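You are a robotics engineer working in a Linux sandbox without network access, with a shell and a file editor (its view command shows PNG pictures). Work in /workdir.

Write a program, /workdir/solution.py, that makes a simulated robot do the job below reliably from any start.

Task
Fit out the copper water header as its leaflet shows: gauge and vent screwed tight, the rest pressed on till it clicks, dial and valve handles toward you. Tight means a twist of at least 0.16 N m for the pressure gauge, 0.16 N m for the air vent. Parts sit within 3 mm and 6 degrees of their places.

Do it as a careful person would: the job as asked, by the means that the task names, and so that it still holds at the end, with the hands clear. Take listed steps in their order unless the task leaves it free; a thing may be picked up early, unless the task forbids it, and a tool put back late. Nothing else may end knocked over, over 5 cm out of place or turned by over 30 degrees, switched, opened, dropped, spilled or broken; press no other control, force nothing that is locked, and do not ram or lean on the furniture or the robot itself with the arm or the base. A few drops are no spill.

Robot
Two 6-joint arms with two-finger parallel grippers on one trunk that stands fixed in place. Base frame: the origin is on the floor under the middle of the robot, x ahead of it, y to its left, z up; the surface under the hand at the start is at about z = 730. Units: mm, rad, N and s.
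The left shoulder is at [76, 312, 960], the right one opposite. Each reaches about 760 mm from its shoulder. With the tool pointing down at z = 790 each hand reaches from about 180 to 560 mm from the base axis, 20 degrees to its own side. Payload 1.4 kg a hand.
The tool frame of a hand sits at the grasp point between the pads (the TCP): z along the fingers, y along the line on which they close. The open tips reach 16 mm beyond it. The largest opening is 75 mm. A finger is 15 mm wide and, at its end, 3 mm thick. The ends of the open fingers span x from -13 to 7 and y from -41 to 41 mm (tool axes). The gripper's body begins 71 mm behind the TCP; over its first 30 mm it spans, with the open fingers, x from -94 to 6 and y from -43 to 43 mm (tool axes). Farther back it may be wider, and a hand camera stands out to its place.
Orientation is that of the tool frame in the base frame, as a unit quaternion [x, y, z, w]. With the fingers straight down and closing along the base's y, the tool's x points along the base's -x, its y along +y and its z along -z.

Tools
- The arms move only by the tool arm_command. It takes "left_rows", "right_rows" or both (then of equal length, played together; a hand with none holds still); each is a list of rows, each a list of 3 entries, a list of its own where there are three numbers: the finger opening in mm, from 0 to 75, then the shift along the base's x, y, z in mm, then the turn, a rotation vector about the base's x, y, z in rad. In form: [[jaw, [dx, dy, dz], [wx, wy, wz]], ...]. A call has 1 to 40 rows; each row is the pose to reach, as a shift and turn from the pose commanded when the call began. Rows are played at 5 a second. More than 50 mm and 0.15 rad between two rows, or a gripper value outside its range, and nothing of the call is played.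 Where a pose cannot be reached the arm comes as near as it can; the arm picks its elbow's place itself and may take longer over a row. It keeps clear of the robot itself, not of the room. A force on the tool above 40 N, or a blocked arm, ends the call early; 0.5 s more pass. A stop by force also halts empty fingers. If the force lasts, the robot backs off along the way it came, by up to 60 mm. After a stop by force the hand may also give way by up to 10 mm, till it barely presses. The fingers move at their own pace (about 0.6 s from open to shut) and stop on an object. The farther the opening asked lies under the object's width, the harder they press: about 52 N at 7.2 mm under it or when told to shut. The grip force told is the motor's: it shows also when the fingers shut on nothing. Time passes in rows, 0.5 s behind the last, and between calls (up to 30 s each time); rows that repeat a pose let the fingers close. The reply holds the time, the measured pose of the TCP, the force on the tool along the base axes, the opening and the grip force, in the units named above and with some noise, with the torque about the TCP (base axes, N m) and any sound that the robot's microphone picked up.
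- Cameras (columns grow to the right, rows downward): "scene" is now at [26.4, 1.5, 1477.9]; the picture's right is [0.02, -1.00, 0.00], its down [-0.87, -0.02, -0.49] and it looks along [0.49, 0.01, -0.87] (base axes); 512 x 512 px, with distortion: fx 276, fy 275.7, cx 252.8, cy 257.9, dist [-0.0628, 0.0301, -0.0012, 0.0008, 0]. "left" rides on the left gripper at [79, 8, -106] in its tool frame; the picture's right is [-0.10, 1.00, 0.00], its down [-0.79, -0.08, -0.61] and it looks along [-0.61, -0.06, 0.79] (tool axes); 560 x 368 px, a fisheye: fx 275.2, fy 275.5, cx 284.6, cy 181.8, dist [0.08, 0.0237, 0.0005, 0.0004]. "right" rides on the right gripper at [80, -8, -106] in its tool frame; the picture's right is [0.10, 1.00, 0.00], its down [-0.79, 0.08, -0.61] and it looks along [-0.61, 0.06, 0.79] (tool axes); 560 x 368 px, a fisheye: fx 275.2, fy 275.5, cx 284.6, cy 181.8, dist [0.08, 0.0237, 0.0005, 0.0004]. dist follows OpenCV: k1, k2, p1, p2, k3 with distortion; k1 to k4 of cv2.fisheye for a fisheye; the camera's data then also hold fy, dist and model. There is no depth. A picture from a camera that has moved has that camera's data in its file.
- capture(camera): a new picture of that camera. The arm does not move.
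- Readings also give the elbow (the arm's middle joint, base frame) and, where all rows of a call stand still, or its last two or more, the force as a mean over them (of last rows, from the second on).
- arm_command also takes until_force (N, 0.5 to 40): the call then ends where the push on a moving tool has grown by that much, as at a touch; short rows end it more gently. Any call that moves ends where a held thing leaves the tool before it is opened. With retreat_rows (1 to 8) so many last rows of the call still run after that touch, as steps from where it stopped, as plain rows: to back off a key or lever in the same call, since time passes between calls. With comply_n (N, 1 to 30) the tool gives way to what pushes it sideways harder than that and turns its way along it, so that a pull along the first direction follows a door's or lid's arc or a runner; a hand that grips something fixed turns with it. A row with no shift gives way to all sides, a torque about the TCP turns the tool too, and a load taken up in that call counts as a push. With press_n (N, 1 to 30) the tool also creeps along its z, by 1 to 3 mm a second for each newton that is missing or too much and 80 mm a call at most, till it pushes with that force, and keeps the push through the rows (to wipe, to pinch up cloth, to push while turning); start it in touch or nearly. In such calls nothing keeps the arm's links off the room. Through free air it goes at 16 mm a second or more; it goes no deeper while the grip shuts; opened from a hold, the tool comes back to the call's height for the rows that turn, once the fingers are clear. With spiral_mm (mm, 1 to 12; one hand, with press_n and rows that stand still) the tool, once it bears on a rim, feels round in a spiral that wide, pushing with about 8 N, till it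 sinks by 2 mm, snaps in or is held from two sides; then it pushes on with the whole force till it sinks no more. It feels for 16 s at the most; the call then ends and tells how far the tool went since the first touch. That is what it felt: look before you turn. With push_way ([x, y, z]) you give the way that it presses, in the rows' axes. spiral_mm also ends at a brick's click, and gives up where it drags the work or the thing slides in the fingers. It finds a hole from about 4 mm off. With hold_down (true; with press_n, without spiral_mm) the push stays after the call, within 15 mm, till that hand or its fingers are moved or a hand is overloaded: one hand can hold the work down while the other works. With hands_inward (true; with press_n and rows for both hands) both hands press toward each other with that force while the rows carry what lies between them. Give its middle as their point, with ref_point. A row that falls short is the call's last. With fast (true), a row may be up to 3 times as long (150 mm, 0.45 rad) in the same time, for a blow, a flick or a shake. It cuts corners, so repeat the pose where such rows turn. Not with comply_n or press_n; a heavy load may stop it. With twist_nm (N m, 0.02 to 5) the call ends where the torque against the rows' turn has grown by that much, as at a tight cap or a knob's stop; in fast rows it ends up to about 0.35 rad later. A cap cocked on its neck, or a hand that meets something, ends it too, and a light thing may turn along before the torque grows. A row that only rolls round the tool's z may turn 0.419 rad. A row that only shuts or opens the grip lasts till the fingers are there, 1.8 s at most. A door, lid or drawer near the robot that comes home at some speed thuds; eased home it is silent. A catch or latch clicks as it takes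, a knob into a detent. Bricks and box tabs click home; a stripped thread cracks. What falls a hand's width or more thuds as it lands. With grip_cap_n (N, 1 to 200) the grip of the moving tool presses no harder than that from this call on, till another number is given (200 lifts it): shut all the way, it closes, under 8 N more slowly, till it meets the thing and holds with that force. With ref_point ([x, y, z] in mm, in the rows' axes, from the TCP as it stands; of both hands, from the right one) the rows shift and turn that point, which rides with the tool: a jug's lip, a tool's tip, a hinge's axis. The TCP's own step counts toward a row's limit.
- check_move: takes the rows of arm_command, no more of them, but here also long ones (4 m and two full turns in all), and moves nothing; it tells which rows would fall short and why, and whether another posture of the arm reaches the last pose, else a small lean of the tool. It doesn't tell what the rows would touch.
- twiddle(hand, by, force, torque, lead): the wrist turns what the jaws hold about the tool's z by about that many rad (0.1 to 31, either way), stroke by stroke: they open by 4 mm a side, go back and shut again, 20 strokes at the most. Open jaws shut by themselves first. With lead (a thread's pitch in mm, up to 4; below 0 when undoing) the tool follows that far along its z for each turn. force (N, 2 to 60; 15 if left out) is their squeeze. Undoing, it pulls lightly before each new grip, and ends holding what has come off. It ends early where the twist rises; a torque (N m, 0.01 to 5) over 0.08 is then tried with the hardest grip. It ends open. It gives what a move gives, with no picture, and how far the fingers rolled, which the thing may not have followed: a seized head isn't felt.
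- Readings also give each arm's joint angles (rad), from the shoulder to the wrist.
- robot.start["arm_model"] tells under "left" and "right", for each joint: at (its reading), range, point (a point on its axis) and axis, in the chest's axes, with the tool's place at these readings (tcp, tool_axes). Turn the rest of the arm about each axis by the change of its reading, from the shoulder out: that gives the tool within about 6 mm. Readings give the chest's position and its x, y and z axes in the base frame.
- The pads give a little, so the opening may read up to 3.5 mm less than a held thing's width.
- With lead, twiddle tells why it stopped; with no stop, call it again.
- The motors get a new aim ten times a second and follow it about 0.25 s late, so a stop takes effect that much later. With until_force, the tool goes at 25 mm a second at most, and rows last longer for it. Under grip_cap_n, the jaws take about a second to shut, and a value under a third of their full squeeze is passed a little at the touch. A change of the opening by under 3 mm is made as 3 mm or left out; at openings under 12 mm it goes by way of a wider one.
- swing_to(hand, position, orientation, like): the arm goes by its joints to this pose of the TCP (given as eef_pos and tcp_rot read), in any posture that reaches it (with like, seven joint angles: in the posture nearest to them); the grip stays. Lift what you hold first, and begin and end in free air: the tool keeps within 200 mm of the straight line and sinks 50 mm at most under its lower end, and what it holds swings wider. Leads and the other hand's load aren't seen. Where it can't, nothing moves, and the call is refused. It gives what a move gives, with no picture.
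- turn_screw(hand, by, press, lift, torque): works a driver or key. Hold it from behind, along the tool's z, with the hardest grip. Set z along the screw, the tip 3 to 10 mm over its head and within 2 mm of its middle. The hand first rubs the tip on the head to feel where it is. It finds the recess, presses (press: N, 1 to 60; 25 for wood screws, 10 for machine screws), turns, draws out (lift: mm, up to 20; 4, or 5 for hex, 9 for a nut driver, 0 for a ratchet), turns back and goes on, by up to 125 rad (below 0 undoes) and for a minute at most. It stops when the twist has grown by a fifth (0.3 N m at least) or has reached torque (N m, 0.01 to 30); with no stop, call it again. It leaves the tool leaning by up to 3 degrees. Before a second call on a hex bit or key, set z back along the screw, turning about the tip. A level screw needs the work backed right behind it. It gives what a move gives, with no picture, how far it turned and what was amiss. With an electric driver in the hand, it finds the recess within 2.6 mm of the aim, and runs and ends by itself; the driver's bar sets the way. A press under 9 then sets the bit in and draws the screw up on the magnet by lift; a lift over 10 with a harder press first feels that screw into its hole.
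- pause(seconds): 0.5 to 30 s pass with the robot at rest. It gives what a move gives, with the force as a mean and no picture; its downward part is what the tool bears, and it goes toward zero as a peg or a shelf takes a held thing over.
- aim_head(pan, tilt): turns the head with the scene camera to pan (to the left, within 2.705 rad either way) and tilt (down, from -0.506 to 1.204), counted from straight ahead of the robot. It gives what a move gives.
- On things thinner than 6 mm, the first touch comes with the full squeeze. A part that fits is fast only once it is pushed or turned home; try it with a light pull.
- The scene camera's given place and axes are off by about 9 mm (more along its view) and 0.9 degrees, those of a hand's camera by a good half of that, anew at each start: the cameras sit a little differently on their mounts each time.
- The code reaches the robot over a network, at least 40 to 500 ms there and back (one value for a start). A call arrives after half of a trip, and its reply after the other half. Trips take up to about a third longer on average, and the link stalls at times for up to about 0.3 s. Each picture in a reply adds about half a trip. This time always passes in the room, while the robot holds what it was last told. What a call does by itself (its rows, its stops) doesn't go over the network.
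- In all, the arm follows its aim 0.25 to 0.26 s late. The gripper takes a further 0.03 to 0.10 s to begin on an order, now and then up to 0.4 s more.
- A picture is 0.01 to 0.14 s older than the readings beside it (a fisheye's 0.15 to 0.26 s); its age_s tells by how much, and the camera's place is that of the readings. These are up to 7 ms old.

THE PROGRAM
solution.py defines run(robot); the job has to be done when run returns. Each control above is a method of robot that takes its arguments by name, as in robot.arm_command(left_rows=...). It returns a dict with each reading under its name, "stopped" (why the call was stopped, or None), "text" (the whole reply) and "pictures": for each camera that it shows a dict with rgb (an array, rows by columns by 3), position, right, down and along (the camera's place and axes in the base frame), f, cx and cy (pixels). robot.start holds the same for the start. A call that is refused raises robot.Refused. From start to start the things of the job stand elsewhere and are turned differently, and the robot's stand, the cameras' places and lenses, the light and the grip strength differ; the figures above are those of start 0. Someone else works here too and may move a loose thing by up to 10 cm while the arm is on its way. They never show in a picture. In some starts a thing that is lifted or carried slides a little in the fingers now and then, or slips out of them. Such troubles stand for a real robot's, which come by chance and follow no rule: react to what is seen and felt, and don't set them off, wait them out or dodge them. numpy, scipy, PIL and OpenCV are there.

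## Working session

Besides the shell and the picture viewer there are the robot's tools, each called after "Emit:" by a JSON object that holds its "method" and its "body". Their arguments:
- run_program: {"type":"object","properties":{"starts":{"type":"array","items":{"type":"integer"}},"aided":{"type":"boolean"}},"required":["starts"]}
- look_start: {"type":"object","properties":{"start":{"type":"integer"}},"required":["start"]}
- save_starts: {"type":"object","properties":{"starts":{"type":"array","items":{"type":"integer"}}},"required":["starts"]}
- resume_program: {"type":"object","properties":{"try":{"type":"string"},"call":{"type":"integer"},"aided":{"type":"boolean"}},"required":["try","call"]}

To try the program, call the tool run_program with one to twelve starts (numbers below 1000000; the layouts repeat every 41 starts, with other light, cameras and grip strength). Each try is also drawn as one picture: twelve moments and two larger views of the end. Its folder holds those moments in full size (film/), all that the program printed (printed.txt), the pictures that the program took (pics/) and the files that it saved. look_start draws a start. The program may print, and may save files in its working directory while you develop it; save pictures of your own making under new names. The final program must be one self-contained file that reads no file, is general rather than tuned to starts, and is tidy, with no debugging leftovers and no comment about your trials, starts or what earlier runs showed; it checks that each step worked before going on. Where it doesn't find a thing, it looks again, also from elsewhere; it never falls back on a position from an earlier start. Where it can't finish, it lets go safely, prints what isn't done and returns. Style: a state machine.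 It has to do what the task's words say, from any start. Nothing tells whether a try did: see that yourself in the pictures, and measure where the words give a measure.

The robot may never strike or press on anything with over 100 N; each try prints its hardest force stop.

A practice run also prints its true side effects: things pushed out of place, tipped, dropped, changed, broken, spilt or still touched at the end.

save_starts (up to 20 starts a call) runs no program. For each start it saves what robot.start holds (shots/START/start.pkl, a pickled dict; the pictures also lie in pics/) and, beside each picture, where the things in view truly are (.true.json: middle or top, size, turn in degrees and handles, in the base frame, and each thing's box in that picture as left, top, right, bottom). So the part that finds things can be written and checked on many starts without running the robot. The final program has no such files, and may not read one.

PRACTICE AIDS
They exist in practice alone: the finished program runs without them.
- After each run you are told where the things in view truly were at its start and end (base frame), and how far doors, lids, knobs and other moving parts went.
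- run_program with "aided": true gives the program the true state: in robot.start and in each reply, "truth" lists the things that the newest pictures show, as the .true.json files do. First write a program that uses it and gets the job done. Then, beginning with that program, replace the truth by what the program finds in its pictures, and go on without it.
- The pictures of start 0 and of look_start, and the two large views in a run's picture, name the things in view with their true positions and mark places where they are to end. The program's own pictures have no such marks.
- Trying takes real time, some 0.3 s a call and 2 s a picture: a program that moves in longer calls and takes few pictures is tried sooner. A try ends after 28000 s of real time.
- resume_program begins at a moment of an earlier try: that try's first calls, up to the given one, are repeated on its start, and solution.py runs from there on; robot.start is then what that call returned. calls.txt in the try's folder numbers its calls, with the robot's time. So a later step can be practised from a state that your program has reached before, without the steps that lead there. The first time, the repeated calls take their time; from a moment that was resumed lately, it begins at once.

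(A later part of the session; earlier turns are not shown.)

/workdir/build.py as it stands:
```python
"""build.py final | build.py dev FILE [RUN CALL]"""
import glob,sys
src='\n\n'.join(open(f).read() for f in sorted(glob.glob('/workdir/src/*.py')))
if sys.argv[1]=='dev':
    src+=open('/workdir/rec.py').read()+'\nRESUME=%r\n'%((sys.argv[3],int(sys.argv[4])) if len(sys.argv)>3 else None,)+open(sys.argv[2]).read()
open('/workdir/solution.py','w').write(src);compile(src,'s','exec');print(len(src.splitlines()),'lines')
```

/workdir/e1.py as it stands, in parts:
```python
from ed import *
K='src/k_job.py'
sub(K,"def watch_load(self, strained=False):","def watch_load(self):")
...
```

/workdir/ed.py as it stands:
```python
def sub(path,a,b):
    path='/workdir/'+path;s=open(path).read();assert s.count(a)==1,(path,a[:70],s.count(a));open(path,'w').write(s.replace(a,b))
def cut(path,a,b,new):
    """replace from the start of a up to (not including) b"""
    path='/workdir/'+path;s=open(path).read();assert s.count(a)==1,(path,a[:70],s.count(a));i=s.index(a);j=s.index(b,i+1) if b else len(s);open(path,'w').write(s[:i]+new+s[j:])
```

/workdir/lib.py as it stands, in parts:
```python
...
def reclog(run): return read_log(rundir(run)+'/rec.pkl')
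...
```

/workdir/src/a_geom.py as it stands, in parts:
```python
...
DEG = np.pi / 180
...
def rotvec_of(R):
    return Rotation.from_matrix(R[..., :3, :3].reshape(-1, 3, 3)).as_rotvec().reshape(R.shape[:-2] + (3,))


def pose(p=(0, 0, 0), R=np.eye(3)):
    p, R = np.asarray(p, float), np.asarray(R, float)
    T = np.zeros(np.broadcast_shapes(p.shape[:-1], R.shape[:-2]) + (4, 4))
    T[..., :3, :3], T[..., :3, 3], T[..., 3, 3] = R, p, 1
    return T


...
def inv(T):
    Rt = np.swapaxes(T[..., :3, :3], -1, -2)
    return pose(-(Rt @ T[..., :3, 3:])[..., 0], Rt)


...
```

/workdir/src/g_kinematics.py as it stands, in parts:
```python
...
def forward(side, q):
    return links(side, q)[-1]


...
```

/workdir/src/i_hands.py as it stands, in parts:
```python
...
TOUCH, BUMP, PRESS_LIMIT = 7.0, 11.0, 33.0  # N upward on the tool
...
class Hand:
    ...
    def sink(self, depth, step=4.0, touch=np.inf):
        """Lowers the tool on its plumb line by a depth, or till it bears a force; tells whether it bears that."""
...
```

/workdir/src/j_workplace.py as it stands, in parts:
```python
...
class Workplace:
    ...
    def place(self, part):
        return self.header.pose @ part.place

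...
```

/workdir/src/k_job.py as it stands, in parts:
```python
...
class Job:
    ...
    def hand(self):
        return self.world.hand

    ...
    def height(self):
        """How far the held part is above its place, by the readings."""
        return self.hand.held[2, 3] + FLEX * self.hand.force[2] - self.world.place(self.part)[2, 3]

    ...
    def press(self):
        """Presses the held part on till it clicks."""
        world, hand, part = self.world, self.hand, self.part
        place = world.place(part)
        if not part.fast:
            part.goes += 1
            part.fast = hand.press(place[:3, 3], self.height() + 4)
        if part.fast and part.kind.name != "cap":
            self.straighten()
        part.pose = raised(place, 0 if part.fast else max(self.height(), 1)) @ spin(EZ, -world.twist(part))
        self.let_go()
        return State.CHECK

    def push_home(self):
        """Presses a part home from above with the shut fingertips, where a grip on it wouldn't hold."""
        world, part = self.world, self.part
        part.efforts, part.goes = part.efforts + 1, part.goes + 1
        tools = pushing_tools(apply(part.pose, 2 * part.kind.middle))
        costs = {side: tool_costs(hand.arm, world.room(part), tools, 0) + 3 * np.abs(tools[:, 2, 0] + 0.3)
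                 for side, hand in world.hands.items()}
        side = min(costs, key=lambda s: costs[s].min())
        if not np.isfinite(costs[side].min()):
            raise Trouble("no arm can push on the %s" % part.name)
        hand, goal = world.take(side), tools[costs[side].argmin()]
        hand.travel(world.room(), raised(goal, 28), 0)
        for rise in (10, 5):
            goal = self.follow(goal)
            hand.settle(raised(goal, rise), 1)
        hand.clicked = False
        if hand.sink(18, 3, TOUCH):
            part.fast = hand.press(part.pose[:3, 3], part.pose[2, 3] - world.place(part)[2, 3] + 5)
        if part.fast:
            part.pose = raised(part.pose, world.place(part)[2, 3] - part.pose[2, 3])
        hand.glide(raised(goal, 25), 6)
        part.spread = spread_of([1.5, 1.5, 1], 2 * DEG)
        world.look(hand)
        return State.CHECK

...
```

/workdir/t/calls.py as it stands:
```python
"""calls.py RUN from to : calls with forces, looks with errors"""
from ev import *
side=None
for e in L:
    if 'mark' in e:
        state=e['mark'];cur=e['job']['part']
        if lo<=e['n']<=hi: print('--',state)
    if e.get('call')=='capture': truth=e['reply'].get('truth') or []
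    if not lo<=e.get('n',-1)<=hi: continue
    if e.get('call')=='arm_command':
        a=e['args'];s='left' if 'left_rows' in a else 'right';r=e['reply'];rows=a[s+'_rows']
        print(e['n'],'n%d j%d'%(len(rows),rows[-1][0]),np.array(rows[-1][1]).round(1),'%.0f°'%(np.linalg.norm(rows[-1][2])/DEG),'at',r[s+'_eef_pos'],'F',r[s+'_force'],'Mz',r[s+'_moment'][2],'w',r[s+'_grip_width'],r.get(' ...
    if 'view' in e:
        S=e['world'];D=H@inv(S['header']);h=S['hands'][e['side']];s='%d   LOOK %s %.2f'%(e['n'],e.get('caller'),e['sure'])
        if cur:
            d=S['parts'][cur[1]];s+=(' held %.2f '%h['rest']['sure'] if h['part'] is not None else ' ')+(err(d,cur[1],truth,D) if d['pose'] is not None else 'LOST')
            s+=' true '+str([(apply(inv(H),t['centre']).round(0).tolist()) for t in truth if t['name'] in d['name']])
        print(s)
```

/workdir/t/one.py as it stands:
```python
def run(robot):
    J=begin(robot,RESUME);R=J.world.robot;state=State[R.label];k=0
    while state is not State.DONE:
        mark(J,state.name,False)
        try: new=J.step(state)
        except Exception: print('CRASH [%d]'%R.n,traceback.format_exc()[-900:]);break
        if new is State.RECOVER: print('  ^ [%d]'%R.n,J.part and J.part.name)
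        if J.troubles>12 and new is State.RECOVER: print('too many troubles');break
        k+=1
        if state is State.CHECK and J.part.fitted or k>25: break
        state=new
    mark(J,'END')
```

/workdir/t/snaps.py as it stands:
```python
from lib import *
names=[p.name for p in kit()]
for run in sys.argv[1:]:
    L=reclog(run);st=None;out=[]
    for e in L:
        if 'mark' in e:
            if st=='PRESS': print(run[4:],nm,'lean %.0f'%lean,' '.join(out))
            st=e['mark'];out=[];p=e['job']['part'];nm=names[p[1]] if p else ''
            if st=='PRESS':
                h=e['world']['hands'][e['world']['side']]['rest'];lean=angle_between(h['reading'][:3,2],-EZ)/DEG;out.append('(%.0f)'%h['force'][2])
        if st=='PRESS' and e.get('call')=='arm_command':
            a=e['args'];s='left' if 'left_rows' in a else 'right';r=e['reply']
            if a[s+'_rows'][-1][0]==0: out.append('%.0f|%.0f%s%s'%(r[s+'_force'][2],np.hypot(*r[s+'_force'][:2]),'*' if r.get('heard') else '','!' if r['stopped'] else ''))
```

Emit:
{"method": "resume_program", "body": {"try": "039_start45", "call": 1036, "aided": true}}

```text
start 45: the program ran to its end; ended at 1983 s after 146 calls; force stops 0; side effects: none; picture: runs/042_start45/film.png
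truly, at the start (base frame, mm): red valve middle [501.0, 136.0, 741.0], turned -26.0 degrees; red pipe middle [565.0, 315.0, 781.0], turned 90.0 degrees; blue valve middle [454.0, 223.0, 741.0], turned -179.0 degrees; blue pipe middle [465.0, 315.0, 781.0], turned 90.0 degrees; white valve middle [378.0, -216.0, 741.0], turned 152.0 degrees; white pipe middle [515.0, 315.0, 781.0], turned 90.0 degrees; orange valve middle [419.0, -12.0, 741.0], turned 90.0 degrees; orange pipe middle [615.0, 315.0, 781.0], turned 90.0 degrees; stop cap middle [421.0, 135.0, 745.0], turned -43.0 degrees; stop cap middle [679.0, 99.0, 745.0], turned 155.0 degrees; pressure gauge middle [452.0, -204.0, 741.0], turned 77.0 degrees; air vent middle [473.0, -65.0, 746.0], turned 57.0 degrees; thumb nut middle [455.0, 435.0, 737.0], turned 90.0 degrees; thumb nut middle [525.0, 435.0, 737.0], turned 90.0 degrees; red crank middle [635.0, 427.0, 745.0], turned -90.0 degrees
truly, at the end (base frame, mm): red valve middle [555.0, 155.0, 822.0], turned -90.0 degrees; red pipe middle [565.0, 315.0, 781.0], turned 92.0 degrees; blue valve middle [555.0, 105.0, 822.0], turned -90.0 degrees; blue pipe middle [465.0, 315.0, 781.0], turned 90.0 degrees; white valve middle [555.0, 5.0, 822.0], turned -89.0 degrees; white pipe middle [560.0, 5.0, 878.0], turned 67.0 degrees; orange valve middle [555.0, -45.0, 822.0], turned -92.0 degrees; orange pipe middle [558.0, -44.0, 877.0], turned 37.0 degrees; stop cap middle [560.0, 55.0, 805.0], turned -90.0 degrees; stop cap middle [560.0, -95.0, 805.0], turned 156.0 degrees; pressure gauge middle [560.0, 220.0, 823.0], turned -91.0 degrees; air vent middle [560.0, -160.0, 821.0], turned 124.0 degrees; leaflet middle [829.0, -30.0, 863.0], turned -91.0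 degrees
[1036] CHOOSE t=1753 real=4 cpu=6 pics=0
[1036] PUSH_HOME t=1753 real=4 cpu=6 pics=0
[1054] CHECK t=1788 real=28 cpu=10 pics=3
[1054] CHOOSE t=1788 real=28 cpu=10 pics=3
[1054] PICK t=1788 real=28 cpu=10 pics=3
[1063] PRESS t=1814 real=42 cpu=12 pics=5
[1073] CHECK t=1826 real=55 cpu=13 pics=6
[1073] CHOOSE t=1826 real=55 cpu=13 pics=6
[1073] PUSH_HOME t=1826 real=55 cpu=13 pics=6
[1090] CHECK t=1860 real=82 cpu=18 pics=9
[1090] CHOOSE t=1860 real=82 cpu=18 pics=9
[1090] PICK t=1860 real=82 cpu=18 pics=9
[1096] PRESS t=1869 real=91 cpu=20 pics=11
[1105] CHECK t=1881 real=107 cpu=22 pics=12
[1105] CHOOSE t=1881 real=107 cpu=22 pics=12
[1105] PICK t=1881 real=107 cpu=22 pics=12
[1115] CARRY t=1908 real=126 cpu=25 pics=15
[1117] SET_ON t=1910 real=129 cpu=26 pics=16
[1138] PRESS t=1932 real=152 cpu=29 pics=20
[1148] CHECK t=1944 real=162 cpu=30 pics=21
[1148] CHOOSE t=1944 real=162 cpu=30 pics=21
[1148] PUSH_HOME t=1944 real=162 cpu=30 pics=21
[1162] CHECK t=1959 real=174 cpu=33 pics=24
[1162] CHOOSE t=1959 real=174 cpu=33 pics=24
[1162] PICK t=1959 real=174 cpu=33 pics=24
[1170] PRESS t=1969 real=182 cpu=35 pics=26
[1182] END t=1983 real=195 cpu=37 pics=27
```

```bash
cd /workdir; ./py t/calls.py 042_start45 1039 1105 | cut -c1-170; ./py t/snaps.py 039_start45 039_start59 039_start70 039_start83 039_start51 039_start81 039_start62| cut -c1-250
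```

```text
1039 n38 j0 [510.9 548.4 -43.5] 125° at [550.8, 8.2, 973.2] F [2.4, 1.9, 1.3] Mz 0.05 w 0.0  
1040   LOOK follow 0.56 [ 0.55 -0.97 -0.28] tilt 1.0/0.0 foot 103 true [[0.0, -25.0, 148.0]]
1041 n3 j0 [  2.8  -3.8 -17.2] 1° at [554.4, 2.7, 957.9] F [2.5, 2.8, 0.6] Mz 0.01 w 0.0  
1042 n2 j0 [-1.3  1.2 -1.7] 0° at [553.9, 3.7, 958.0] F [-1.7, -1.3, -0.5] Mz -0.01 w 0.0  
1043 n2 j0 [-0.9  0.2 -1.7] 0° at [552.7, 4.1, 954.8] F [2.6, 1.8, 0.9] Mz 0.0 w 0.0  
1044 n2 j0 [ 0.1 -0.4  1.5] 0° at [552.9, 3.8, 956.2] F [0.4, 1.2, -1.5] Mz -0.05 w 0.0  
1045   LOOK follow 0.47 [ 0.6  -0.89 -0.24] tilt 0.8/0.0 foot 103 true [[0.0, -25.0, 148.0]]
1046 n2 j0 [ 0.1  2.3 -5.4] 0° at [553.4, 5.5, 952.2] F [1.9, 1.1, 0.0] Mz -0.02 w 0.0  
1047 n2 j0 [-0.  0. -3.] 0° at [553.1, 5.4, 949.5] F [1.3, 1.8, 0.2] Mz 0.01 w 0.0  
1048 n2 j0 [ 0.1 -0.2 -3. ] 0° at [553.3, 5.6, 947.6] F [0.2, -0.3, 0.7] Mz 0.01 w 0.0  
1049 n2 j0 [-0.1 -0.5 -3. ] 0° at [556.2, 7.5, 947.4] F [3.1, 2.6, 2.9] Mz -0.03 w 0.0  
1050 n2 j0 [-1.2 -1.2 -3. ] 1° at [555.9, 6.8, 946.6] F [-1.4, -1.0, 2.4] Mz 0.03 w 0.0  
1051 n2 j0 [-1.2 -1.2 -3. ] 1° at [558.4, 6.0, 946.3] F [1.8, 1.0, 4.9] Mz 0.0 w 0.0  
1052 n2 j0 [-1.2 -1.2 -3. ] 1° at [558.6, 6.1, 945.8] F [1.7, 1.2, 5.4] Mz 0.03 w 0.0  
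1053 n6 j0 [-6.4 -2.4 25.6] 2° at [543.8, -1.5, 959.2] F [-7.1, -4.8, -2.0] Mz -0.03 w 0.0  
1054   LOOK push_home 0.47 [ 0.27 -0.26 -0.2 ] tilt 0.9/0.0 foot 103 true [[0.0, -25.0, 148.0]]
-- CHECK
-- CHOOSE
-- PICK
1055 n37 j0 [-503.2 -542.9   59.6] 124° at [40.3, -544.0, 1017.0] F [-0.1, -1.5, 0.8] Mz -0.02 w 0.0  
1056 n36 j28 [ 502.2 -526.5  -72.5] 143° at [541.2, 15.5, 945.0] F [-2.7, 1.3, 0.0] Mz -0.01 w 28.5  
1057   LOOK follow 0.59 [-0.16 -0.53  0.19] tilt 0.5/0.0 foot 103 true [[0.0, -25.0, 148.0]]
1058 n4 j28 [  9.4  -4.3 -23.5] 1° at [550.1, 12.4, 924.3] F [-2.9, 1.3, -0.2] Mz 0.01 w 28.5  
1059   LOOK follow 0.59 [ 0.03 -0.4   0.2 ] tilt 0.5/0.0 foot 103 true [[0.0, -25.0, 148.0]]
1060 n3 j28 [  4.7  -6.  -17.4] 0° at [554.4, 8.4, 907.0] F [-0.1, 0.3, 1.0] Mz 0.03 w 28.5  
1061 n2 j28 [ 0.5 -1.9 -0.1] 0° at [556.1, 7.1, 906.7] F [0.9, 0.1, 1.2] Mz -0.04 w 28.5  
1062 n2 j28 [-1.2 -0.5  0.3] 1° at [555.6, 6.1, 907.4] F [-3.8, 2.7, -0.3] Mz -0.01 w 28.5  
1063 n2 j0 [0. 0. 0.] 0° at [555.7, 5.7, 907.3] F [-1.0, -0.8, 1.0] Mz -0.01 w 14.8  
-- PRESS
1064 n4 j0 [-19.6  12.3 -25.4] 7° at [555.0, 7.5, 904.5] F [-0.8, 0.7, 7.8] Mz -0.03 w 14.8  
1065 n3 j0 [-8.1  5.2 -9.3] 3° at [553.1, 7.0, 902.0] F [0.0, -0.2, 13.0] Mz 0.04 w 14.8  
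1066 n4 j0 [-15.7   9.9 -16. ] 5° at [550.6, 8.1, 898.0] F [0.5, 0.1, 19.3] Mz 0.01 w 14.8  
1067 n4 j0 [-20.   12.6 -18.1] 6° at [548.9, 10.1, 890.3] F [0.9, -0.7, 22.3] Mz 0.01 w 14.8  
1068 n5 j0 [ 32.9 -20.8  22.4] 10° at [552.4, 7.0, 897.5] F [-5.1, 5.7, 23.1] Mz -0.04 w 14.8  
1069 n5 j0 [ 23.3 -14.9  34.2] 8° at [555.4, 5.1, 905.8] F [-2.8, 2.6, 4.4] Mz -0.03 w 14.8  
1070 n3 j0 [ 7.9 -5.1 12.5] 3° at [556.2, 5.0, 907.8] F [3.3, -0.6, 1.0] Mz -0.01 w 14.8  
1071 n2 j28 [ 0. -0. -0.] 0° at [556.2, 4.9, 907.4] F [-1.8, 0.8, -0.1] Mz -0.03 w 28.8  
1072 n5 j28 [-12.3  12.7  41.2] 0° at [544.0, 15.8, 947.4] F [5.9, -3.3, 0.4] Mz -0.02 w 28.8  
1073   LOOK let_go 0.67 [0.32 0.47 0.96] tilt 0.1/0.0 foot 103 true [[0.0, -25.0, 148.0]]
-- CHECK
-- CHOOSE
-- PUSH_HOME
1074 n36 j28 [-503.4  528.6   71.4] 144° at [40.5, 546.4, 1018.3] F [0.4, -0.7, -1.3] Mz -0.03 w 28.8  
1075 n38 j0 [510.8 548.7 -41.2] 124° at [548.9, 6.0, 974.8] F [-3.6, -1.6, -1.1] Mz -0.02 w 0.0  
1076   LOOK follow 0.48 [ 1.03 -0.55  0.49] tilt 0.4/0.0 foot 103 true [[0.0, -25.0, 148.0]]
1077 n3 j0 [  4.4  -1.  -18.9] 1° at [553.7, 3.9, 955.6] F [5.1, 3.3, 1.0] Mz -0.03 w 0.0  
1078 n2 j0 [-0.7  0.7  0.8] 0° at [554.5, 4.3, 958.0] F [-2.0, -1.1, -0.9] Mz 0.0 w 0.0  
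1079 n2 j0 [-1.6  0.1 -1.5] 0° at [552.5, 4.0, 955.6] F [4.1, 1.1, 0.7] Mz -0.03 w 0.0  
1080   LOOK follow 0.43 [ 1.27 -0.83  0.64] tilt 0.2/0.0 foot 103 true [[0.0, -25.0, 148.0]]
1081 n2 j0 [ 1.4  1.2 -4. ] 0° at [553.4, 4.7, 954.8] F [0.2, -0.1, 1.6] Mz -0.02 w 0.0  
1082 n2 j0 [ 0.2  0.2 -3. ] 0° at [554.2, 5.2, 951.6] F [-0.6, -0.3, 0.5] Mz -0.04 w 0.0  
1083 n2 j0 [-0. -0. -3.] 0° at [554.8, 4.9, 948.4] F [0.3, -0.7, 1.7] Mz -0.02 w 0.0  
1084 n2 j0 [-0.6  0.1 -3. ] 0° at [555.9, 6.2, 947.2] F [1.3, 1.5, 1.3] Mz 0.01 w 0.0  
1085 n2 j0 [-1.2 -1.1 -3. ] 0° at [557.4, 7.1, 946.8] F [-2.2, -2.4, 0.2] Mz 0.01 w 0.0  
1086 n2 j0 [-1.2 -1.2 -3. ] 1° at [557.1, 6.4, 946.5] F [-2.9, -0.9, 1.6] Mz -0.02 w 0.0  
1087 n2 j0 [-1.2 -1.2 -3. ] 1° at [558.3, 6.7, 946.1] F [2.5, 1.3, 4.9] Mz -0.04 w 0.0  
1088 n2 j0 [-1.2 -1.2 -3. ] 1° at [558.3, 6.2, 945.6] F [-0.2, 0.0, 4.0] Mz 0.0 w 0.0  
1089 n6 j0 [-5.5 -2.5 26.6] 2° at [543.4, -0.7, 960.3] F [-5.3, -2.8, -2.1] Mz 0.02 w 0.0  
1090   LOOK push_home 0.44 [ 0.83 -0.64  0.34] tilt 0.3/0.0 foot 103 true [[0.0, -25.0, 148.0]]
-- CHECK
-- CHOOSE
-- PICK
1091 n6 j28 [-8.8  6.7 -8.9] 20° at [535.9, 4.2, 951.9] F [1.6, 0.3, 0.9] Mz -0.01 w 28.0  
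1092   LOOK follow 0.53 [ 1.04 -0.1   0.24] tilt 0.4/0.0 foot 103 true [[0.0, -25.0, 148.0]]
1093 n4 j28 [ 10.1   3.9 -28.6] 0° at [545.4, 7.6, 923.5] F [-2.7, -1.0, -0.6] Mz 0.0 w 28.0  
1094   LOOK follow 0.55 [ 1.09 -0.17  0.23] tilt 0.4/0.0 foot 103 true [[0.0, -25.0, 148.0]]
1095 n3 j28 [  7.4  -0.2 -14.7] 0° at [552.7, 7.3, 908.5] F [-0.4, -0.3, 0.6] Mz 0.01 w 28.0  
1096 n2 j0 [ 0. -0.  0.] 0° at [552.3, 8.3, 908.1] F [-2.8, -1.3, -0.6] Mz -0.01 w 14.8  
-- PRESS
1097 n5 j0 [-21.5 -10.7 -26.9] 7° at [550.9, 7.9, 904.7] F [1.0, 1.3, 12.2] Mz -0.02 w 14.8  
1098 n4 j0 [-21.6 -12.2 -20.9] 7° at [547.3, 7.7, 900.6] F [0.3, 0.4, 17.3] Mz 0.03 w 14.8  
1099 n4 j0 [-16.2  -9.2 -16. ] 5° at [545.9, 6.2, 894.1] F [1.6, 0.1, 23.1] Mz 0.01 w 14.8  
1100 n4 j0 [25.7 14.6 18.6] 8° at [549.1, 6.8, 899.5] F [-3.1, -1.1, 21.8] Mz -0.01 w 14.8  
1101 n5 j0 [24.9 13.9 32.9] 8° at [552.3, 7.8, 905.8] F [-0.8, 0.3, 9.4] Mz -0.01 w 14.8  
1102 n3 j0 [ 8.2  4.5 12.7] 3° at [552.2, 8.7, 908.5] F [1.4, 1.2, 2.3] Mz 0.0 w 14.8  
1103 n2 j28 [ 0. -0.  0.] 0° at [552.3, 8.6, 908.4] F [0.8, -0.3, 0.2] Mz -0.02 w 28.8  
1104 n5 j28 [-17.4  -3.7  41.4] 0° at [535.6, 7.1, 945.9] F [0.8, -0.6, -0.2] Mz 0.02 w 28.8  
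1105   LOOK let_go 0.44 [-0.01  0.19  0.92] tilt 0.1/0.0 foot 103 true [[0.0, -25.0, 148.0]]
-- CHECK
-- CHOOSE
-- PICK
start45 outer stop cap lean 32 (8) 9|2 13|4 16|2 19|3 23|0* 13|5 2|2 -5|5
start45 inner stop cap lean 32 (7) 11|2 16|3 20|1* 13|1 4|1 -4|4
start45 orange valve lean 39 (8) 10|3 17|1 16|3* 9|3 1|0 1|3
start45 white valve lean 40 (7) 8|2 11|2 14|2 18|2 21|2 21|3* 13|4 0|2 -3|3
start45 blue valve lean 32 (7) 9|2 11|3 13|0 12|1 18|1* 9|3 0|3 -2|2
start45 red valve lean 24 (7) 9|0 11|1 13|1 17|2 15|2* 6|4 3|1 -2|5
start45 orange pipe lean 49 (8) 12|4 16|0 20|1 23|1* 22|5 3|3 -4|3
start45 white pipe lean 40 (9) 11|2 16|2 20|1 23|2 18|0 -1|5 -0|4
start45 blue pipe lean 39 (9) 10|3 15|3 18|2 22|1* 14|1 -2|5 -5|0
start45 red pipe lean 39 (9) 13|1 18|1* 11|2 5|1 1|1
start59 outer stop cap lean 13 (14) 20|2 26|1* 14|3 1|7 3|5
start59 inner stop cap lean 20 (11) 15|1 21|0* 9|6 2|3 -1|6
start59 orange valve lean 11 (9) 12|1 17|1 17|1 22|3* 11|2 2|3 -0|3
start59 white valve lean 21 (7) 13|1 18|1 16|2* 9|2 3|1 1|3
start59 red valve lean 32 (7) 9|3 13|2 14|1 19|2* 12|1 4|4 -2|3
start59 blue valve lean 30 (10) 14|2 18|1 19|1* 12|1 1|2 0|2
start59 orange pipe lean 28 (13) 15|1 20|2 22|1 27|2* 22|3 -2|6 1|1
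start59 white pipe lean 43 (12) 16|0 21|3 30|4* 22|4 9|4 -4|2
start59 blue pipe lean 40 (7) 13|1 18|1* 14|0 4|3 -3|4
start59 red pipe lean 39 (13) 16|2 22|0 24|1 22|4* -0|3 2|3
start70 outer stop cap lean 16 (9) 12|2 15|1 19|1 22|1 23|1* 13|3 1|1 0|1
start70 inner stop cap lean 25 (8) 14|0 19|2 24|3* 14|2 2|2 -0|1
start70 orange valve lean 18 (7) 8|0 13|1 12|2 16|1* 10|3 2|2 2|0
start70 white valve lean 19 (10) 12|2 14|2 17|2 21|0 20|1 26|2* 12|5 0|4 3|6
start70 blue valve lean 26 (7) 5|2 11|4 15|3 18|1 21|1 21|0* 12|3 2|3 2|7
start70 red valve lean 34 (8) 12|3 16|2 18|1 22|3* 14|2 4|2 -2|2
start70 orange pipe lean 25 (15) 15|2 20|1* 10|2 -4|2 -2|4
start70 white pipe lean 38 (9) 13|1 20|1* 12|1 4|4 -1|1
start70 blue pipe lean 40 (11) 14|1 18|0 23|2* 18|2 -0|2 0|1
start70 red pipe lean 40 (10) 16|1 23|1* 17|3 5|5 2|2
start83 outer stop cap lean 23 (10) 12|4* 2|1 2|2 1|2
start83 inner stop cap lean 23 (8) 12|4 16|3 20|2* 10|3 2|2 -2|4
start83 orange valve lean 24 (8) 7|0 13|1 16|2 21|2 21|1 25|2* 14|3 -2|4 1|4
start83 white valve lean 32 (11) 14|1 19|0 21|0 25|1* 18|3 2|1 0|5
start83 blue valve lean 41 (8) 6|3 12|3 15|2 18|1 18|2 24|3* 17|2 0|2 -5|2
start83 red valve lean 47 (7) 8|1 11|3 15|2 17|1 19|1 17|4* 12|2 -0|4 -1|4
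start83 orange pipe lean 32 (9) 15|1 20|1 23|1* 23|7 3|6 2|4
start83 white pipe lean 47 (8) 10|1 15|1 21|1* 16|3 1|3 1|2
start83 blue pipe lean 39 (7) 9|1 12|3 17|1* 12|0 1|4 -0|0
start83 red pipe lean 43 (12) 19|0 22|1* 20|6 7|3 0|1
start51 outer stop cap lean 16 (10) 4|4 3|2 -1|3
start51 inner stop cap lean 16 (10) 14|1 19|1* 9|2 2|5 0|7
start51 orange valve lean 16 (9) 12|1 15|2 16|1 18|2* 8|1 3|0 -0|5 -2|3
start51 white valve lean 24 (10) 15|1 20|1 19|1 26|1* 20|4 -1|1 2|2
start51 blue valve lean 22 (8) 10|2 13|3 18|1 21|0 22|1* 12|2 2|4 0|4
start51 red valve lean 14 (9) 11|2 14|3 16|2 20|2 18|1 23|2* 8|1 -1|3 -2|3
start51 orange pipe lean 42 (10) 18|4 24|0* 23|7 6|6 2|3
start51 white pipe lean 24 (14) 18|1 22|0* 13|3 1|1 -0|5
start51 blue pipe lean 27 (8) 9|1 14|1 19|0 21|2* 12|3 3|1 -2|1
start51 red pipe lean 29 (10) 14|1 18|1 23|1* 14|1 -4|1 3|4
start81 outer stop cap lean 20 (11) 16|2 21|1 24|0 26|1* 20|6 -1|4 2|4
start81 inner stop cap lean 23 (8) 13|3 18|3 24|2* 16|1 3|6 2|6
start81 orange valve lean 22 (8) 12|1 16|1 18|2 23|2 26|1* 13|4 1|7 0|3
start81 white valve lean 38 (9) 11|1 15|2 15|2* 7|3 6|5 0|4
start81 blue valve lean 30 (11) 16|1 14|2* 8|2 4|3 -1|7
start81 red valve lean 23 (8) 14|2 19|0 18|3* 9|3 2|5 -1|3
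start81 orange pipe lean 45 (7) 11|2 16|2 21|0* 16|5 8|2 -2|5
start81 white pipe lean 37 (9) 11|2 16|2 20|0 25|2* 19|3 -2|3 -1|3
start81 blue pipe lean 31 (9) 13|0 20|1 24|2* 18|1 0|0 -0|2
start81 red pipe lean 31 (8) 11|2 15|2 19|0* 11|3 0|3 -0|2
start62 outer stop cap lean 15 (7) 11|1 14|1* 3|2 -0|2 0|4
start62 inner stop cap lean 15 (8) 12|1* 3|3 6|1 -8|4
start62 orange valve lean 14 (10) 11|1 14|1 17|1 13|1 21|2* -1|1 6|1 -11|1
start62 white valve lean 23 (18) 20|2 19|1 20|4*! -6|6 12|4 -18|2
start62 blue valve lean 13 (12) 14|1 14|2 18|4* 2|0 3|2 -6|1
start62 red valve lean 21 (16) 16|1 20|1* 7|1 2|1 -2|1
start62 orange pipe lean 23 (11) 15|1 20|2 27|0* 16|3 -7|1 4|5
start62 white pipe lean 23 (8) 12|1 19|1 21|1 34|3* 19|1 -6|1 5|2
start62 blue pipe lean 22 (15) 18|1* 4|2 1|1 -2|1
start62 red pipe lean 23 (13) 20|2 22|0 29|2* 21|1 -5|2 5|3
```

```bash
cd /workdir; ./py - <<'E'
from ed import *
sub('src/k_job.py',"""        if hand.sink(18, 3, TOUCH):
            part.fast = hand.press(part.pose[:3, 3], part.pose[2, 3] - world.place(part)[2, 3] + 5)
""","""        hand.sink(15, 3, TOUCH)
        part.fast = hand.press(part.pose[:3, 3], part.pose[2, 3] - world.place(part)[2, 3] + 7)
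""")
E
./py build.py dev t/one.py 039_start45 1036
```

```text
3184 lines
```

Emit:
{"method": "resume_program", "body": {"try": "039_start45", "call": 1036, "aided": true}}

```text
start 45: the program ran to its end; ended at 1882 s after 70 calls; force stops 0; side effects: none; picture: runs/043_start45/film.png
truly, at the start (base frame, mm): red valve middle [501.0, 136.0, 741.0], turned -26.0 degrees; red pipe middle [565.0, 315.0, 781.0], turned 90.0 degrees; blue valve middle [454.0, 223.0, 741.0], turned -179.0 degrees; blue pipe middle [465.0, 315.0, 781.0], turned 90.0 degrees; white valve middle [378.0, -216.0, 741.0], turned 152.0 degrees; white pipe middle [515.0, 315.0, 781.0], turned 90.0 degrees; orange valve middle [419.0, -12.0, 741.0], turned 90.0 degrees; orange pipe middle [615.0, 315.0, 781.0], turned 90.0 degrees; stop cap middle [421.0, 135.0, 745.0], turned -43.0 degrees; stop cap middle [679.0, 99.0, 745.0], turned 155.0 degrees; pressure gauge middle [452.0, -204.0, 741.0], turned 77.0 degrees; air vent middle [473.0, -65.0, 746.0], turned 57.0 degrees; thumb nut middle [455.0, 435.0, 737.0], turned 90.0 degrees; thumb nut middle [525.0, 435.0, 737.0], turned 90.0 degrees; red crank middle [635.0, 427.0, 745.0], turned -90.0 degrees
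truly, at the end (base frame, mm): red valve middle [555.0, 155.0, 822.0], turned -90.0 degrees; red pipe middle [565.0, 315.0, 781.0], turned 92.0 degrees; blue valve middle [555.0, 105.0, 822.0], turned -90.0 degrees; blue pipe middle [465.0, 315.0, 781.0], turned 90.0 degrees; white valve middle [554.0, 5.0, 822.0], turned -90.0 degrees; white pipe middle [557.0, 4.0, 877.0], turned 57.0 degrees; orange valve middle [555.0, -45.0, 822.0], turned -92.0 degrees; orange pipe middle [558.0, -44.0, 877.0], turned 37.0 degrees; stop cap middle [560.0, 55.0, 805.0], turned -90.0 degrees; stop cap middle [560.0, -95.0, 805.0], turned 156.0 degrees; pressure gauge middle [560.0, 220.0, 823.0], turned -91.0 degrees; air vent middle [560.0, -160.0, 821.0], turned 124.0 degrees; leaflet middle [829.0, -30.0, 863.0], turned -91.0 degrees
[1036] CHOOSE t=1753 real=4 cpu=4 pics=0
[1036] PUSH_HOME t=1753 real=4 cpu=4 pics=0
[1065] CHECK t=1802 real=37 cpu=10 pics=3
[1065] CHOOSE t=1802 real=37 cpu=10 pics=3
[1065] PICK t=1802 real=37 cpu=10 pics=3
[1073] PRESS t=1828 real=55 cpu=13 pics=5
[1082] CHECK t=1840 real=68 cpu=14 pics=6
[1082] CHOOSE t=1840 real=68 cpu=14 pics=6
[1082] PUSH_HOME t=1840 real=68 cpu=14 pics=6
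[1106] CHECK t=1882 real=98 cpu=17 pics=9
[1106] END t=1882 real=98 cpu=17 pics=9
```

```bash
cd /workdir; ./py t/calls.py 043_start45 1044 1075 | cut -c1-170; cat lab2c.txt
```

```text
1044 n2 j0 [ 1.3 -0.1  1.3] 0° at [552.9, 3.5, 959.1] F [-2.5, -1.3, -1.3] Mz -0.02 w 0.0  
1045 n2 j0 [-1.2  0.3 -2.4] 0° at [552.0, 5.1, 956.7] F [-0.7, 0.7, 1.0] Mz 0.03 w 0.0  
1046   LOOK follow 0.39 [-0.04 -0.42 -0.22] tilt 1.0/0.0 foot 103 true [[0.0, -25.0, 148.0]]
1047 n2 j0 [-0.4  2.1 -6.5] 0° at [550.5, 6.3, 949.4] F [1.4, 0.8, 0.4] Mz -0.03 w 0.0  
1048 n2 j0 [ 1.1 -0.   1.2] 0° at [552.9, 6.2, 951.1] F [-1.7, -1.6, -2.2] Mz -0.05 w 0.0  
1049 n2 j0 [-1.3 -0.5 -0.3] 0° at [551.1, 5.9, 949.0] F [-2.4, -0.7, -0.7] Mz -0.03 w 0.0  
1050 n2 j0 [ 0.5 -0.5  1.9] 0° at [550.9, 4.9, 950.9] F [2.8, 3.1, 0.9] Mz -0.05 w 0.0  
1051 n2 j0 [ 0. -0. -3.] 0° at [550.8, 4.7, 948.2] F [1.6, 2.1, 1.0] Mz 0.01 w 0.0  
1052 n2 j0 [ 0.1  0.1 -3. ] 0° at [554.2, 5.8, 947.7] F [5.5, 3.7, 3.3] Mz -0.02 w 0.0  
1053 n2 j0 [-1.2 -1.2 -3. ] 1° at [554.1, 6.1, 946.5] F [-3.6, -0.9, 0.5] Mz 0.04 w 0.0  
1054 n2 j0 [-1.2 -1.2 -3. ] 1° at [555.1, 6.4, 946.1] F [-1.7, -1.2, 2.3] Mz -0.01 w 0.0  
1055 n2 j0 [-1.2 -1.2 -3. ] 1° at [555.4, 6.9, 945.7] F [0.1, -0.1, 4.1] Mz -0.06 w 0.0  
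1056 n3 j0 [-12.   -7.3 -14.3] 4° at [555.3, 5.2, 944.3] F [2.0, 1.8, 8.3] Mz -0.03 w 0.0  
1057 n3 j0 [ -9.   -5.7 -10.2] 3° at [553.5, 5.8, 941.9] F [1.4, 1.5, 12.5] Mz 0.03 w 0.0  
1058 n3 j0 [-11.9  -7.6 -13.1] 4° at [554.4, 5.2, 939.7] F [-1.0, -1.0, 15.4] Mz -0.02 w 0.0  
1059 n3 j0 [-8.5 -5.4 -9. ] 3° at [552.4, 3.2, 936.3] F [1.0, 1.2, 19.9] Mz -0.01 w 0.0  
1060 n3 j0 [-13.6  -8.6 -13. ] 4° at [551.3, 2.2, 931.4] F [2.0, 0.5, 22.3] Mz 0.01 w 0.0  
1061 n5 j0 [32.9 20.8 26.1] 10° at [559.8, 7.7, 940.4] F [0.0, -1.5, 12.7] Mz -0.01 w 0.0  
1062 n5 j0 [22.  14.  31.9] 7° at [557.3, 6.3, 946.4] F [4.9, 3.4, 5.5] Mz 0.04 w 0.0  
1063 n3 j0 [ 7.5  4.8 14. ] 3° at [555.9, 6.6, 949.7] F [-2.5, -2.2, -1.3] Mz -0.02 w 0.0  
1064 n5 j0 [-4.4 -3.2 21.9] 1° at [551.7, 3.2, 969.3] F [-0.7, 0.6, -0.5] Mz -0.01 w 0.0  
1065   LOOK push_home 0.54 [ 0.06 -0.3  -0.09] tilt 1.8/0.0 foot 103 true [[0.0, -25.0, 148.0]]
-- CHECK
-- CHOOSE
-- PICK
1066 n38 j0 [-511.1 -547.6   49.5] 124° at [40.7, -545.2, 1020.5] F [-0.1, -0.7, 1.3] Mz 0.0 w 0.0  
1067 n36 j28 [ 499.5 -530.5  -72.3] 132° at [538.0, 11.8, 951.0] F [-3.1, 1.8, 0.0] Mz -0.03 w 28.5  
1068   LOOK follow 0.48 [-0.13 -0.39 -0.19] tilt 2.2/0.0 foot 103 true [[0.0, -25.0, 148.0]]
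1069 n4 j28 [ 12.4  -1.9 -29.6] 1° at [549.3, 12.0, 919.2] F [-0.5, -0.4, 0.7] Mz -0.01 w 28.5  
1070 n2 j28 [ 0.9 -2.4  2.2] 0° at [551.2, 9.7, 921.1] F [-3.4, 1.7, -0.4] Mz 0.03 w 28.5  
1071   LOOK follow 0.52 [ 0.07 -0.2  -0.18] tilt 2.1/0.0 foot 103 true [[0.0, -25.0, 148.0]]
1072 n3 j28 [  4.3  -3.3 -14.5] 0° at [556.3, 6.5, 905.9] F [-2.8, 1.7, 0.2] Mz 0.03 w 28.5  
1073 n2 j0 [-0. -0. -0.] 0° at [556.8, 6.0, 906.7] F [-1.5, 1.1, 0.5] Mz 0.01 w 14.8  
-- PRESS
1074 n4 j0 [-19.2  12.  -24.6] 7° at [556.1, 7.4, 903.2] F [0.5, 0.1, 10.9] Mz 0.07 w 14.8  
1075 n4 j0 [-17.2  10.4 -17.2] 5° at [554.4, 8.7, 899.7] F [-0.5, 0.3, 17.2] Mz 0.04 w 14.8  
039_start45 213 of 261 bad 0 263s
039_start59 161 of 210 bad 0 202s
 skip 531 0.53 0.75
039_start81 192 of 238 bad 1 244s
039_start64 222 of 243 bad 0 281s
039_start70 160 of 200 bad 0 163s
039_start83 169 of 250 bad 0 219s
039_start51 164 of 187 bad 0 197s
039_start62 174 of 210 bad 0 245s
038_start0 178 of 235 bad 0 258s
```

```bash
cd /workdir; (nohup ./py train.py 60 0.001 2 net3.pkl net4.pkl > train4.txt 2>&1 &) ; sed -n '/^def lag/,/^def /p' src/g_kinematics.py; grep -n "STIFF" src/g_kinematics.py | head; cat > t/pr.py <<'E'
"""pr.py RUN from to : joint-level view of a press"""
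from lib import *
L=reclog(sys.argv[1]);a,b=map(int,sys.argv[2:4]);q0=None
for e in L:
    if e.get('call')=='arm_command' and a<=e['n']<=b:
        r=e['reply'];s='left' if 'left_rows' in e['args'] else 'right'
        q=np.delete(r[s+'_joint angles'],2);T=forward(s,q)
        if q0 is None: q0=q;T0=T;p0=np.array(r[s+'_eef_pos'])
        print(e['n'],s[0],'dp',np.array(r[s+'_eef_pos'])-p0,'rot',rotvec_of(T@inv(T0))/DEG,'dq',(q-q0)/DEG,'F',r[s+'_force'],'M',r[s+'_moment'],r['stopped'] or '',r.get('heard') or '',[k for k in r if 'mean' in k and s in k and print(r[k])])
E
./py t/pr.py 042_start45 1063 1071;./py t/pr.py 043_start45 1052 1063; ./py t/pr.py 043_start45 1090 1106
```

```text
def lag(side, q, point, force, moment=(0, 0, 0)):
    """How far the joints are pushed off their aims by a force (N) and a moment (N m) at a point of the tool."""
    slopes = difference(forward(side, q + 1e-5 * np.eye(6)), forward(side, q), point) / 1e-5
    return slopes @ np.concatenate([force, 1000 * np.asarray(moment)]) / STIFFNESS


def tool_axes(azimuth, tilt, roll=0.0):
10:STIFFNESS = np.array([380, 380, 250, 11, 11, 11]) * 1000.0  # N mm for each rad that a joint trails its aim
64:    return slopes @ np.concatenate([force, 1000 * np.asarray(moment)]) / STIFFNESS
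[-1.06, 1.17, 0.26]
1063 l dp [0. 0. 0.] rot [0. 0. 0.] dq [0. 0. 0. 0. 0. 0.] F [-1.0, -0.8, 1.0] M [0.04, 0.06, -0.01]   []
1064 l dp [-0.7  1.8 -2.8] rot [0.51 0.6  0.04] dq [-0.11  0.4  -0.4   0.8   0.06 -0.17] F [-0.8, 0.7, 7.8] M [-0.06, -0.08, -0.03]   []
1065 l dp [-2.6  1.3 -5.3] rot [ 0.47  0.78 -0.04] dq [ 0.    0.29  0.34  0.29  0.   -0.06] F [0.0, -0.2, 13.0] M [0.01, 0.01, 0.04]   []
1066 l dp [-5.1  2.4 -9.3] rot [ 0.75  1.29 -0.02] dq [0.06 0.29 0.92 0.29 0.06 0.  ] F [0.5, 0.1, 19.3] M [-0.03, -0.03, 0.01]   []
1067 l dp [ -6.8   4.4 -17. ] rot [1.02 1.72 0.11] dq [-0.11  0.57  1.95 -0.52  0.06 -0.06] F [0.9, -0.7, 22.3] M [-0.18, -0.18, 0.01]   []
1068 l dp [-3.3  1.3 -9.8] rot [ 0.22  0.92 -0.13] dq [-0.11  0.4   1.2  -0.69 -0.34  0.  ] F [-5.1, 5.7, 23.1] M [0.18, 0.22, -0.04]   []
1069 l dp [-0.3 -0.6 -1.5] rot [ 0.13  0.15 -0.2 ] dq [ 0.    0.29 -0.17  0.11 -0.11 -0.17] F [-2.8, 2.6, 4.4] M [-0.04, -0.04, -0.03]   []
1070 l dp [ 0.5 -0.7  0.5] rot [ 0.08  0.07 -0.04] dq [ 0.    0.29 -0.69  0.52  0.   -0.06] F [3.3, -0.6, 1.0] M [0.05, 0.08, -0.01]   []
[-0.96, 0.61, 0.26]
1071 l dp [ 0.5 -0.8  0.1] rot [ 0.14  0.17 -0.04] dq [ 0.    0.4  -0.69  0.52  0.   -0.06] F [-1.8, 0.8, -0.1] M [0.0, 0.02, -0.03]   []
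1052 r dp [0. 0. 0.] rot [0. 0. 0.] dq [0. 0. 0. 0. 0. 0.] F [5.5, 3.7, 3.3] M [-0.03, -0.02, -0.02]   []
1053 r dp [-0.1  0.3 -1.2] rot [-0.12  0.2  -0.  ] dq [ 0.    0.17 -0.06  0.11  0.    0.  ] F [-3.6, -0.9, 0.5] M [0.0, -0.05, 0.04]   []
1054 r dp [ 0.9  0.6 -1.6] rot [ 0.05 -0.24 -0.08] dq [ 0.    0.17  0.   -0.4   0.11  0.  ] F [-1.7, -1.2, 2.3] M [0.02, -0.03, -0.01]   []
1055 r dp [ 1.2  1.1 -2. ] rot [-0.31 -0.19  0.31] dq [ 0.11  0.46 -0.46  0.    0.11 -0.4 ] F [0.1, -0.1, 4.1] M [-0.03, -0.01, -0.06]   []
1056 r dp [ 1.1 -0.6 -3.4] rot [-0.36  0.05  0.17] dq [-0.11  0.4   0.   -0.17  0.   -0.4 ] F [2.0, 1.8, 8.3] M [-0.01, -0.05, -0.03]   []
1057 r dp [-0.7  0.  -5.8] rot [-0.71  0.24  0.36] dq [ 0.11  0.46  0.23 -0.11  0.17 -0.52] F [1.4, 1.5, 12.5] M [0.05, -0.01, 0.03]   []
1058 r dp [ 0.2 -0.6 -8. ] rot [-0.63  0.09  0.24] dq [ 0.    0.57  0.63 -0.8   0.17 -0.52] F [-1.0, -1.0, 15.4] M [0.09, -0.16, -0.02]   []
1059 r dp [ -1.8  -2.6 -11.4] rot [-1.06  0.57  0.2 ] dq [ 0.    0.29  1.72 -0.97  0.29 -0.57] F [1.0, 1.2, 19.9] M [-0.01, -0.07, -0.01]   []
1060 r dp [ -2.9  -3.6 -16.3] rot [-1.28  0.77  0.12] dq [ 0.    0.4   2.41 -1.49  0.4  -0.57] F [2.0, 0.5, 22.3] M [0.07, -0.15, 0.01]   []
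1061 r dp [ 5.6  1.9 -7.3] rot [-0.53 -1.46  0.13] dq [ 0.23  0.8   0.8  -2.58  0.92 -0.8 ] F [0.0, -1.5, 12.7] M [-0.02, -0.16, -0.01]   []
1062 r dp [ 3.1  0.5 -1.3] rot [-0.32 -0.73  0.07] dq [ 0.    0.4  -0.17 -0.69  0.4  -0.52] F [4.9, 3.4, 5.5] M [-0.03, -0.02, 0.04]   []
1063 r dp [1.7 0.8 2. ] rot [-0.49 -0.3   0.27] dq [ 0.11  0.46 -1.26  0.8   0.29 -0.52] F [-2.5, -2.2, -1.3] M [-0.02, 0.0, -0.02]   []
1091 r dp [0. 0. 0.] rot [0. 0. 0.] dq [0. 0. 0. 0. 0. 0.] F [0.7, 0.1, -0.6] M [0.01, 0.04, -0.02]   []
1092 r dp [ 0.6 -0.2 -2. ] rot [ 0.03 -0.05  0.  ] dq [ 0.    0.    0.46 -0.52  0.    0.  ] F [-0.9, -0.5, 0.9] M [0.01, 0.02, -0.01]   []
1093 r dp [ 1.   0.7 -5.3] rot [ 0.05 -0.24  0.03] dq [ 0.11  0.11  1.09 -1.43  0.11  0.  ] F [-1.6, -0.6, 1.0] M [0.0, 0.02, 0.0]   []
1094 r dp [ 3.5  1.4 -5.1] rot [ 0.66 -1.08 -0.11] dq [-0.11 -0.11  2.01 -3.15  0.    0.  ] F [-0.7, 0.1, -0.1] M [0.02, -0.05, 0.01]   []
1095 r dp [ 3.3  1.7 -5.7] rot [ 0.65 -1.22 -0.08] dq [ 0.   -0.23  2.29 -3.44  0.11  0.  ] F [2.8, 1.9, 4.5] M [-0.01, -0.01, 0.01]   []
1096 r dp [ 3.6  0.7 -6. ] rot [ 0.42 -0.69 -0.11] dq [-0.11  0.11  1.6  -2.52  0.    0.  ] F [-0.1, -1.2, 4.1] M [-0.03, 0.03, 0.02]   []
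1097 r dp [ 3.3  0.1 -8.4] rot [ 0.11 -0.34 -0.19] dq [-0.11  0.52  1.26 -2.12  0.11  0.  ] F [1.2, 1.4, 9.5] M [0.0, 0.02, 0.0]   []
1098 r dp [  1.8  -0.9 -11.4] rot [-0.03  0.05 -0.17] dq [-0.17  0.4   1.89 -2.23  0.    0.  ] F [-2.4, -0.2, 12.7] M [0.04, -0.13, -0.05]   []
1099 r dp [  1.3  -2.2 -13.4] rot [-0.2   0.01 -0.17] dq [-0.17  0.17  2.69 -2.75  0.11 -0.11] F [0.5, 0.3, 16.2] M [0.0, -0.04, 0.02]   []
1100 r dp [ -0.6  -2.6 -16.6] rot [-0.69  0.59 -0.23] dq [-0.11  0.52  2.46 -2.12  0.29 -0.11] F [-1.5, -1.4, 21.2] M [0.07, -0.12, 0.0]   []
1101 r dp [ -3.4  -4.9 -23.8] rot [-1.38  1.24 -0.3 ] dq [-0.11  0.52  3.61 -2.35  0.52 -0.23] F [1.7, 1.7, 25.8] M [0.04, -0.17, 0.02]   []
1102 r dp [  7.8   0.  -13.1] rot [ 0.7  -2.32 -0.3 ] dq [-0.17 -0.11  4.47 -6.7   0.52 -0.34] F [2.1, 0.2, 15.9] M [0.02, -0.04, -0.05]   []
1103 r dp [  5.2  -2.4 -10.6] rot [-0.3  -0.52 -0.48] dq [-0.29  0.69  1.38 -2.35  0.52 -0.23] F [-2.5, -2.8, 0.1] M [0.05, -0.08, 0.02]  snap []
1104 r dp [ 6.7 -0.8 -9.9] rot [ 0.29 -1.1  -0.12] dq [-0.29  0.57  1.78 -3.44  0.11 -0.34] F [-5.1, -3.8, -1.7] M [0.02, -0.03, 0.03]   []
1105 r dp [-2.1 -1.  19.6] rot [-0.24  0.39  0.  ] dq [ 0.   -0.11 -4.53  5.1   0.    0.  ] F [1.2, 0.2, -1.5] M [-0.02, -0.02, 0.02]   []
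```

```bash
cd /workdir; ./py - <<'E'
from ed import *
sub('src/k_job.py',"world.place(part)[2, 3] + 7)","world.place(part)[2, 3] + 16)")
sub('src/k_job.py',"self.height() + 4)","self.height() + 12)")
E
./py build.py dev t/one.py 039_start45 1022
```

```text
3184 lines
```

Emit:
{"method": "resume_program", "body": {"try": "039_start45", "call": 1022, "aided": true}}

```text
start 45: the program ran to its end; ended at 1751 s after 12 calls; force stops 0; side effects: none; picture: runs/044_start45/film.png
truly, at the start (base frame, mm): red valve middle [501.0, 136.0, 741.0], turned -26.0 degrees; red pipe middle [565.0, 315.0, 781.0], turned 90.0 degrees; blue valve middle [454.0, 223.0, 741.0], turned -179.0 degrees; blue pipe middle [465.0, 315.0, 781.0], turned 90.0 degrees; white valve middle [378.0, -216.0, 741.0], turned 152.0 degrees; white pipe middle [515.0, 315.0, 781.0], turned 90.0 degrees; orange valve middle [419.0, -12.0, 741.0], turned 90.0 degrees; orange pipe middle [615.0, 315.0, 781.0], turned 90.0 degrees; stop cap middle [421.0, 135.0, 745.0], turned -43.0 degrees; stop cap middle [679.0, 99.0, 745.0], turned 155.0 degrees; pressure gauge middle [452.0, -204.0, 741.0], turned 77.0 degrees; air vent middle [473.0, -65.0, 746.0], turned 57.0 degrees; thumb nut middle [455.0, 435.0, 737.0], turned 90.0 degrees; thumb nut middle [525.0, 435.0, 737.0], turned 90.0 degrees; red crank middle [635.0, 427.0, 745.0], turned -90.0 degrees
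truly, at the end (base frame, mm): red valve middle [555.0, 155.0, 822.0], turned -90.0 degrees; red pipe middle [565.0, 315.0, 781.0], turned 92.0 degrees; blue valve middle [555.0, 105.0, 822.0], turned -90.0 degrees; blue pipe middle [465.0, 315.0, 781.0], turned 90.0 degrees; white valve middle [555.0, 5.0, 822.0], turned -89.0 degrees; white pipe middle [559.0, 6.0, 877.0], turned 58.0 degrees; orange valve middle [555.0, -45.0, 822.0], turned -92.0 degrees; orange pipe middle [558.0, -44.0, 877.0], turned 37.0 degrees; stop cap middle [560.0, 55.0, 805.0], turned -90.0 degrees; stop cap middle [560.0, -95.0, 805.0], turned 156.0 degrees; pressure gauge middle [560.0, 220.0, 823.0], turned -91.0 degrees; air vent middle [560.0, -160.0, 821.0], turned 124.0 degrees; leaflet middle [829.0, -30.0, 863.0], turned -91.0 degrees
[1022] PRESS t=1732 real=4 cpu=5 pics=0
[1034] CHECK t=1750 real=22 cpu=7 pics=2
[1034] END t=1750 real=22 cpu=7 pics=2
```

```bash
cd /workdir; ./py t/pr.py 044_start45 1023 1045 | cut -c1-170; ./py t/calls.py 044_start45 1023 1075 | grep -v " n[0-9]" | cut -c1-170
```

```text
1023 l dp [0. 0. 0.] rot [0. 0. 0.] dq [0. 0. 0. 0. 0. 0.] F [-2.8, 1.6, 10.8] M [-0.08, -0.08, 0.07]   []
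1024 l dp [ 0.   1.  -1.1] rot [-0.26 -0.18 -0.05] dq [-0.06 -0.4   0.92 -0.8  -0.17  0.  ] F [0.2, 0.3, 15.5] M [-0.01, 0.0, -0.02]   []
1025 l dp [-1.7  3.  -4.5] rot [-0.12  0.2  -0.21] dq [-0.17 -0.57  1.89 -1.2  -0.4  -0.17] F [0.4, -1.7, 19.3] M [-0.09, -0.11, 0.01]   []
1026 l dp [-3.6  3.  -8.2] rot [-0.1   0.39 -0.12] dq [-0.17 -0.69  2.81 -1.83 -0.4  -0.06] F [1.3, -0.6, 23.8] M [-0.13, -0.2, 0.02]   []
1027 l dp [ -5.7   2.5 -14. ] rot [ 0.11  0.94 -0.16] dq [ 0.   -0.46  3.5  -2.18 -0.4   0.11] F [1.7, -1.6, 28.5] M [-0.06, -0.05, -0.01]  snap []
1028 l dp [-2.4  2.1 -5.9] rot [-0.21  0.26 -0.08] dq [-0.17 -0.57  2.29 -1.6  -0.4   0.  ] F [-3.9, 2.0, 22.0] M [0.08, 0.19, -0.02]   []
1029 l dp [ 2.1 -1.2  2.4] rot [-0.7  -0.58 -0.19] dq [-0.06 -0.17  0.   -0.69 -0.4   0.  ] F [-3.8, 2.0, 3.7] M [-0.02, 0.0, 0.02]   []
1030 l dp [ 1.9 -1.6  4.3] rot [-0.91 -0.93 -0.25] dq [ 0.   -0.57  0.52 -1.2  -0.4   0.  ] F [2.3, -2.3, 2.4] M [0.06, 0.13, 0.01]   []
[1.91, -0.7, 0.26]
1032 l dp [ 2.4 -1.7  4.2] rot [-0.89 -1.07 -0.18] dq [ 0.   -0.57  0.63 -1.43 -0.29  0.  ] F [1.6, -0.8, -0.1] M [-0.02, 0.05, 0.02]   []
1033 l dp [-8.9  6.8 47.3] rot [-0.96 -1.1  -0.13] dq [-0.17 -4.87 -1.66  5.1  -0.4  -0.06] F [0.0, -0.1, -0.4] M [-0.05, 0.0, 0.0]   []
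1031   LOOK straighten 0.87 held 0.30 [ 0.85 -0.99 -0.12] tilt 0.8/1.0 foot 102 true [[-1.0, -24.0, 147.0]]
1034   LOOK let_go 0.61 [ 0.56 -0.99 -0.21] tilt 1.0/1.0 foot 102 true [[-1.0, -24.0, 147.0]]
-- CHECK
-- END
```

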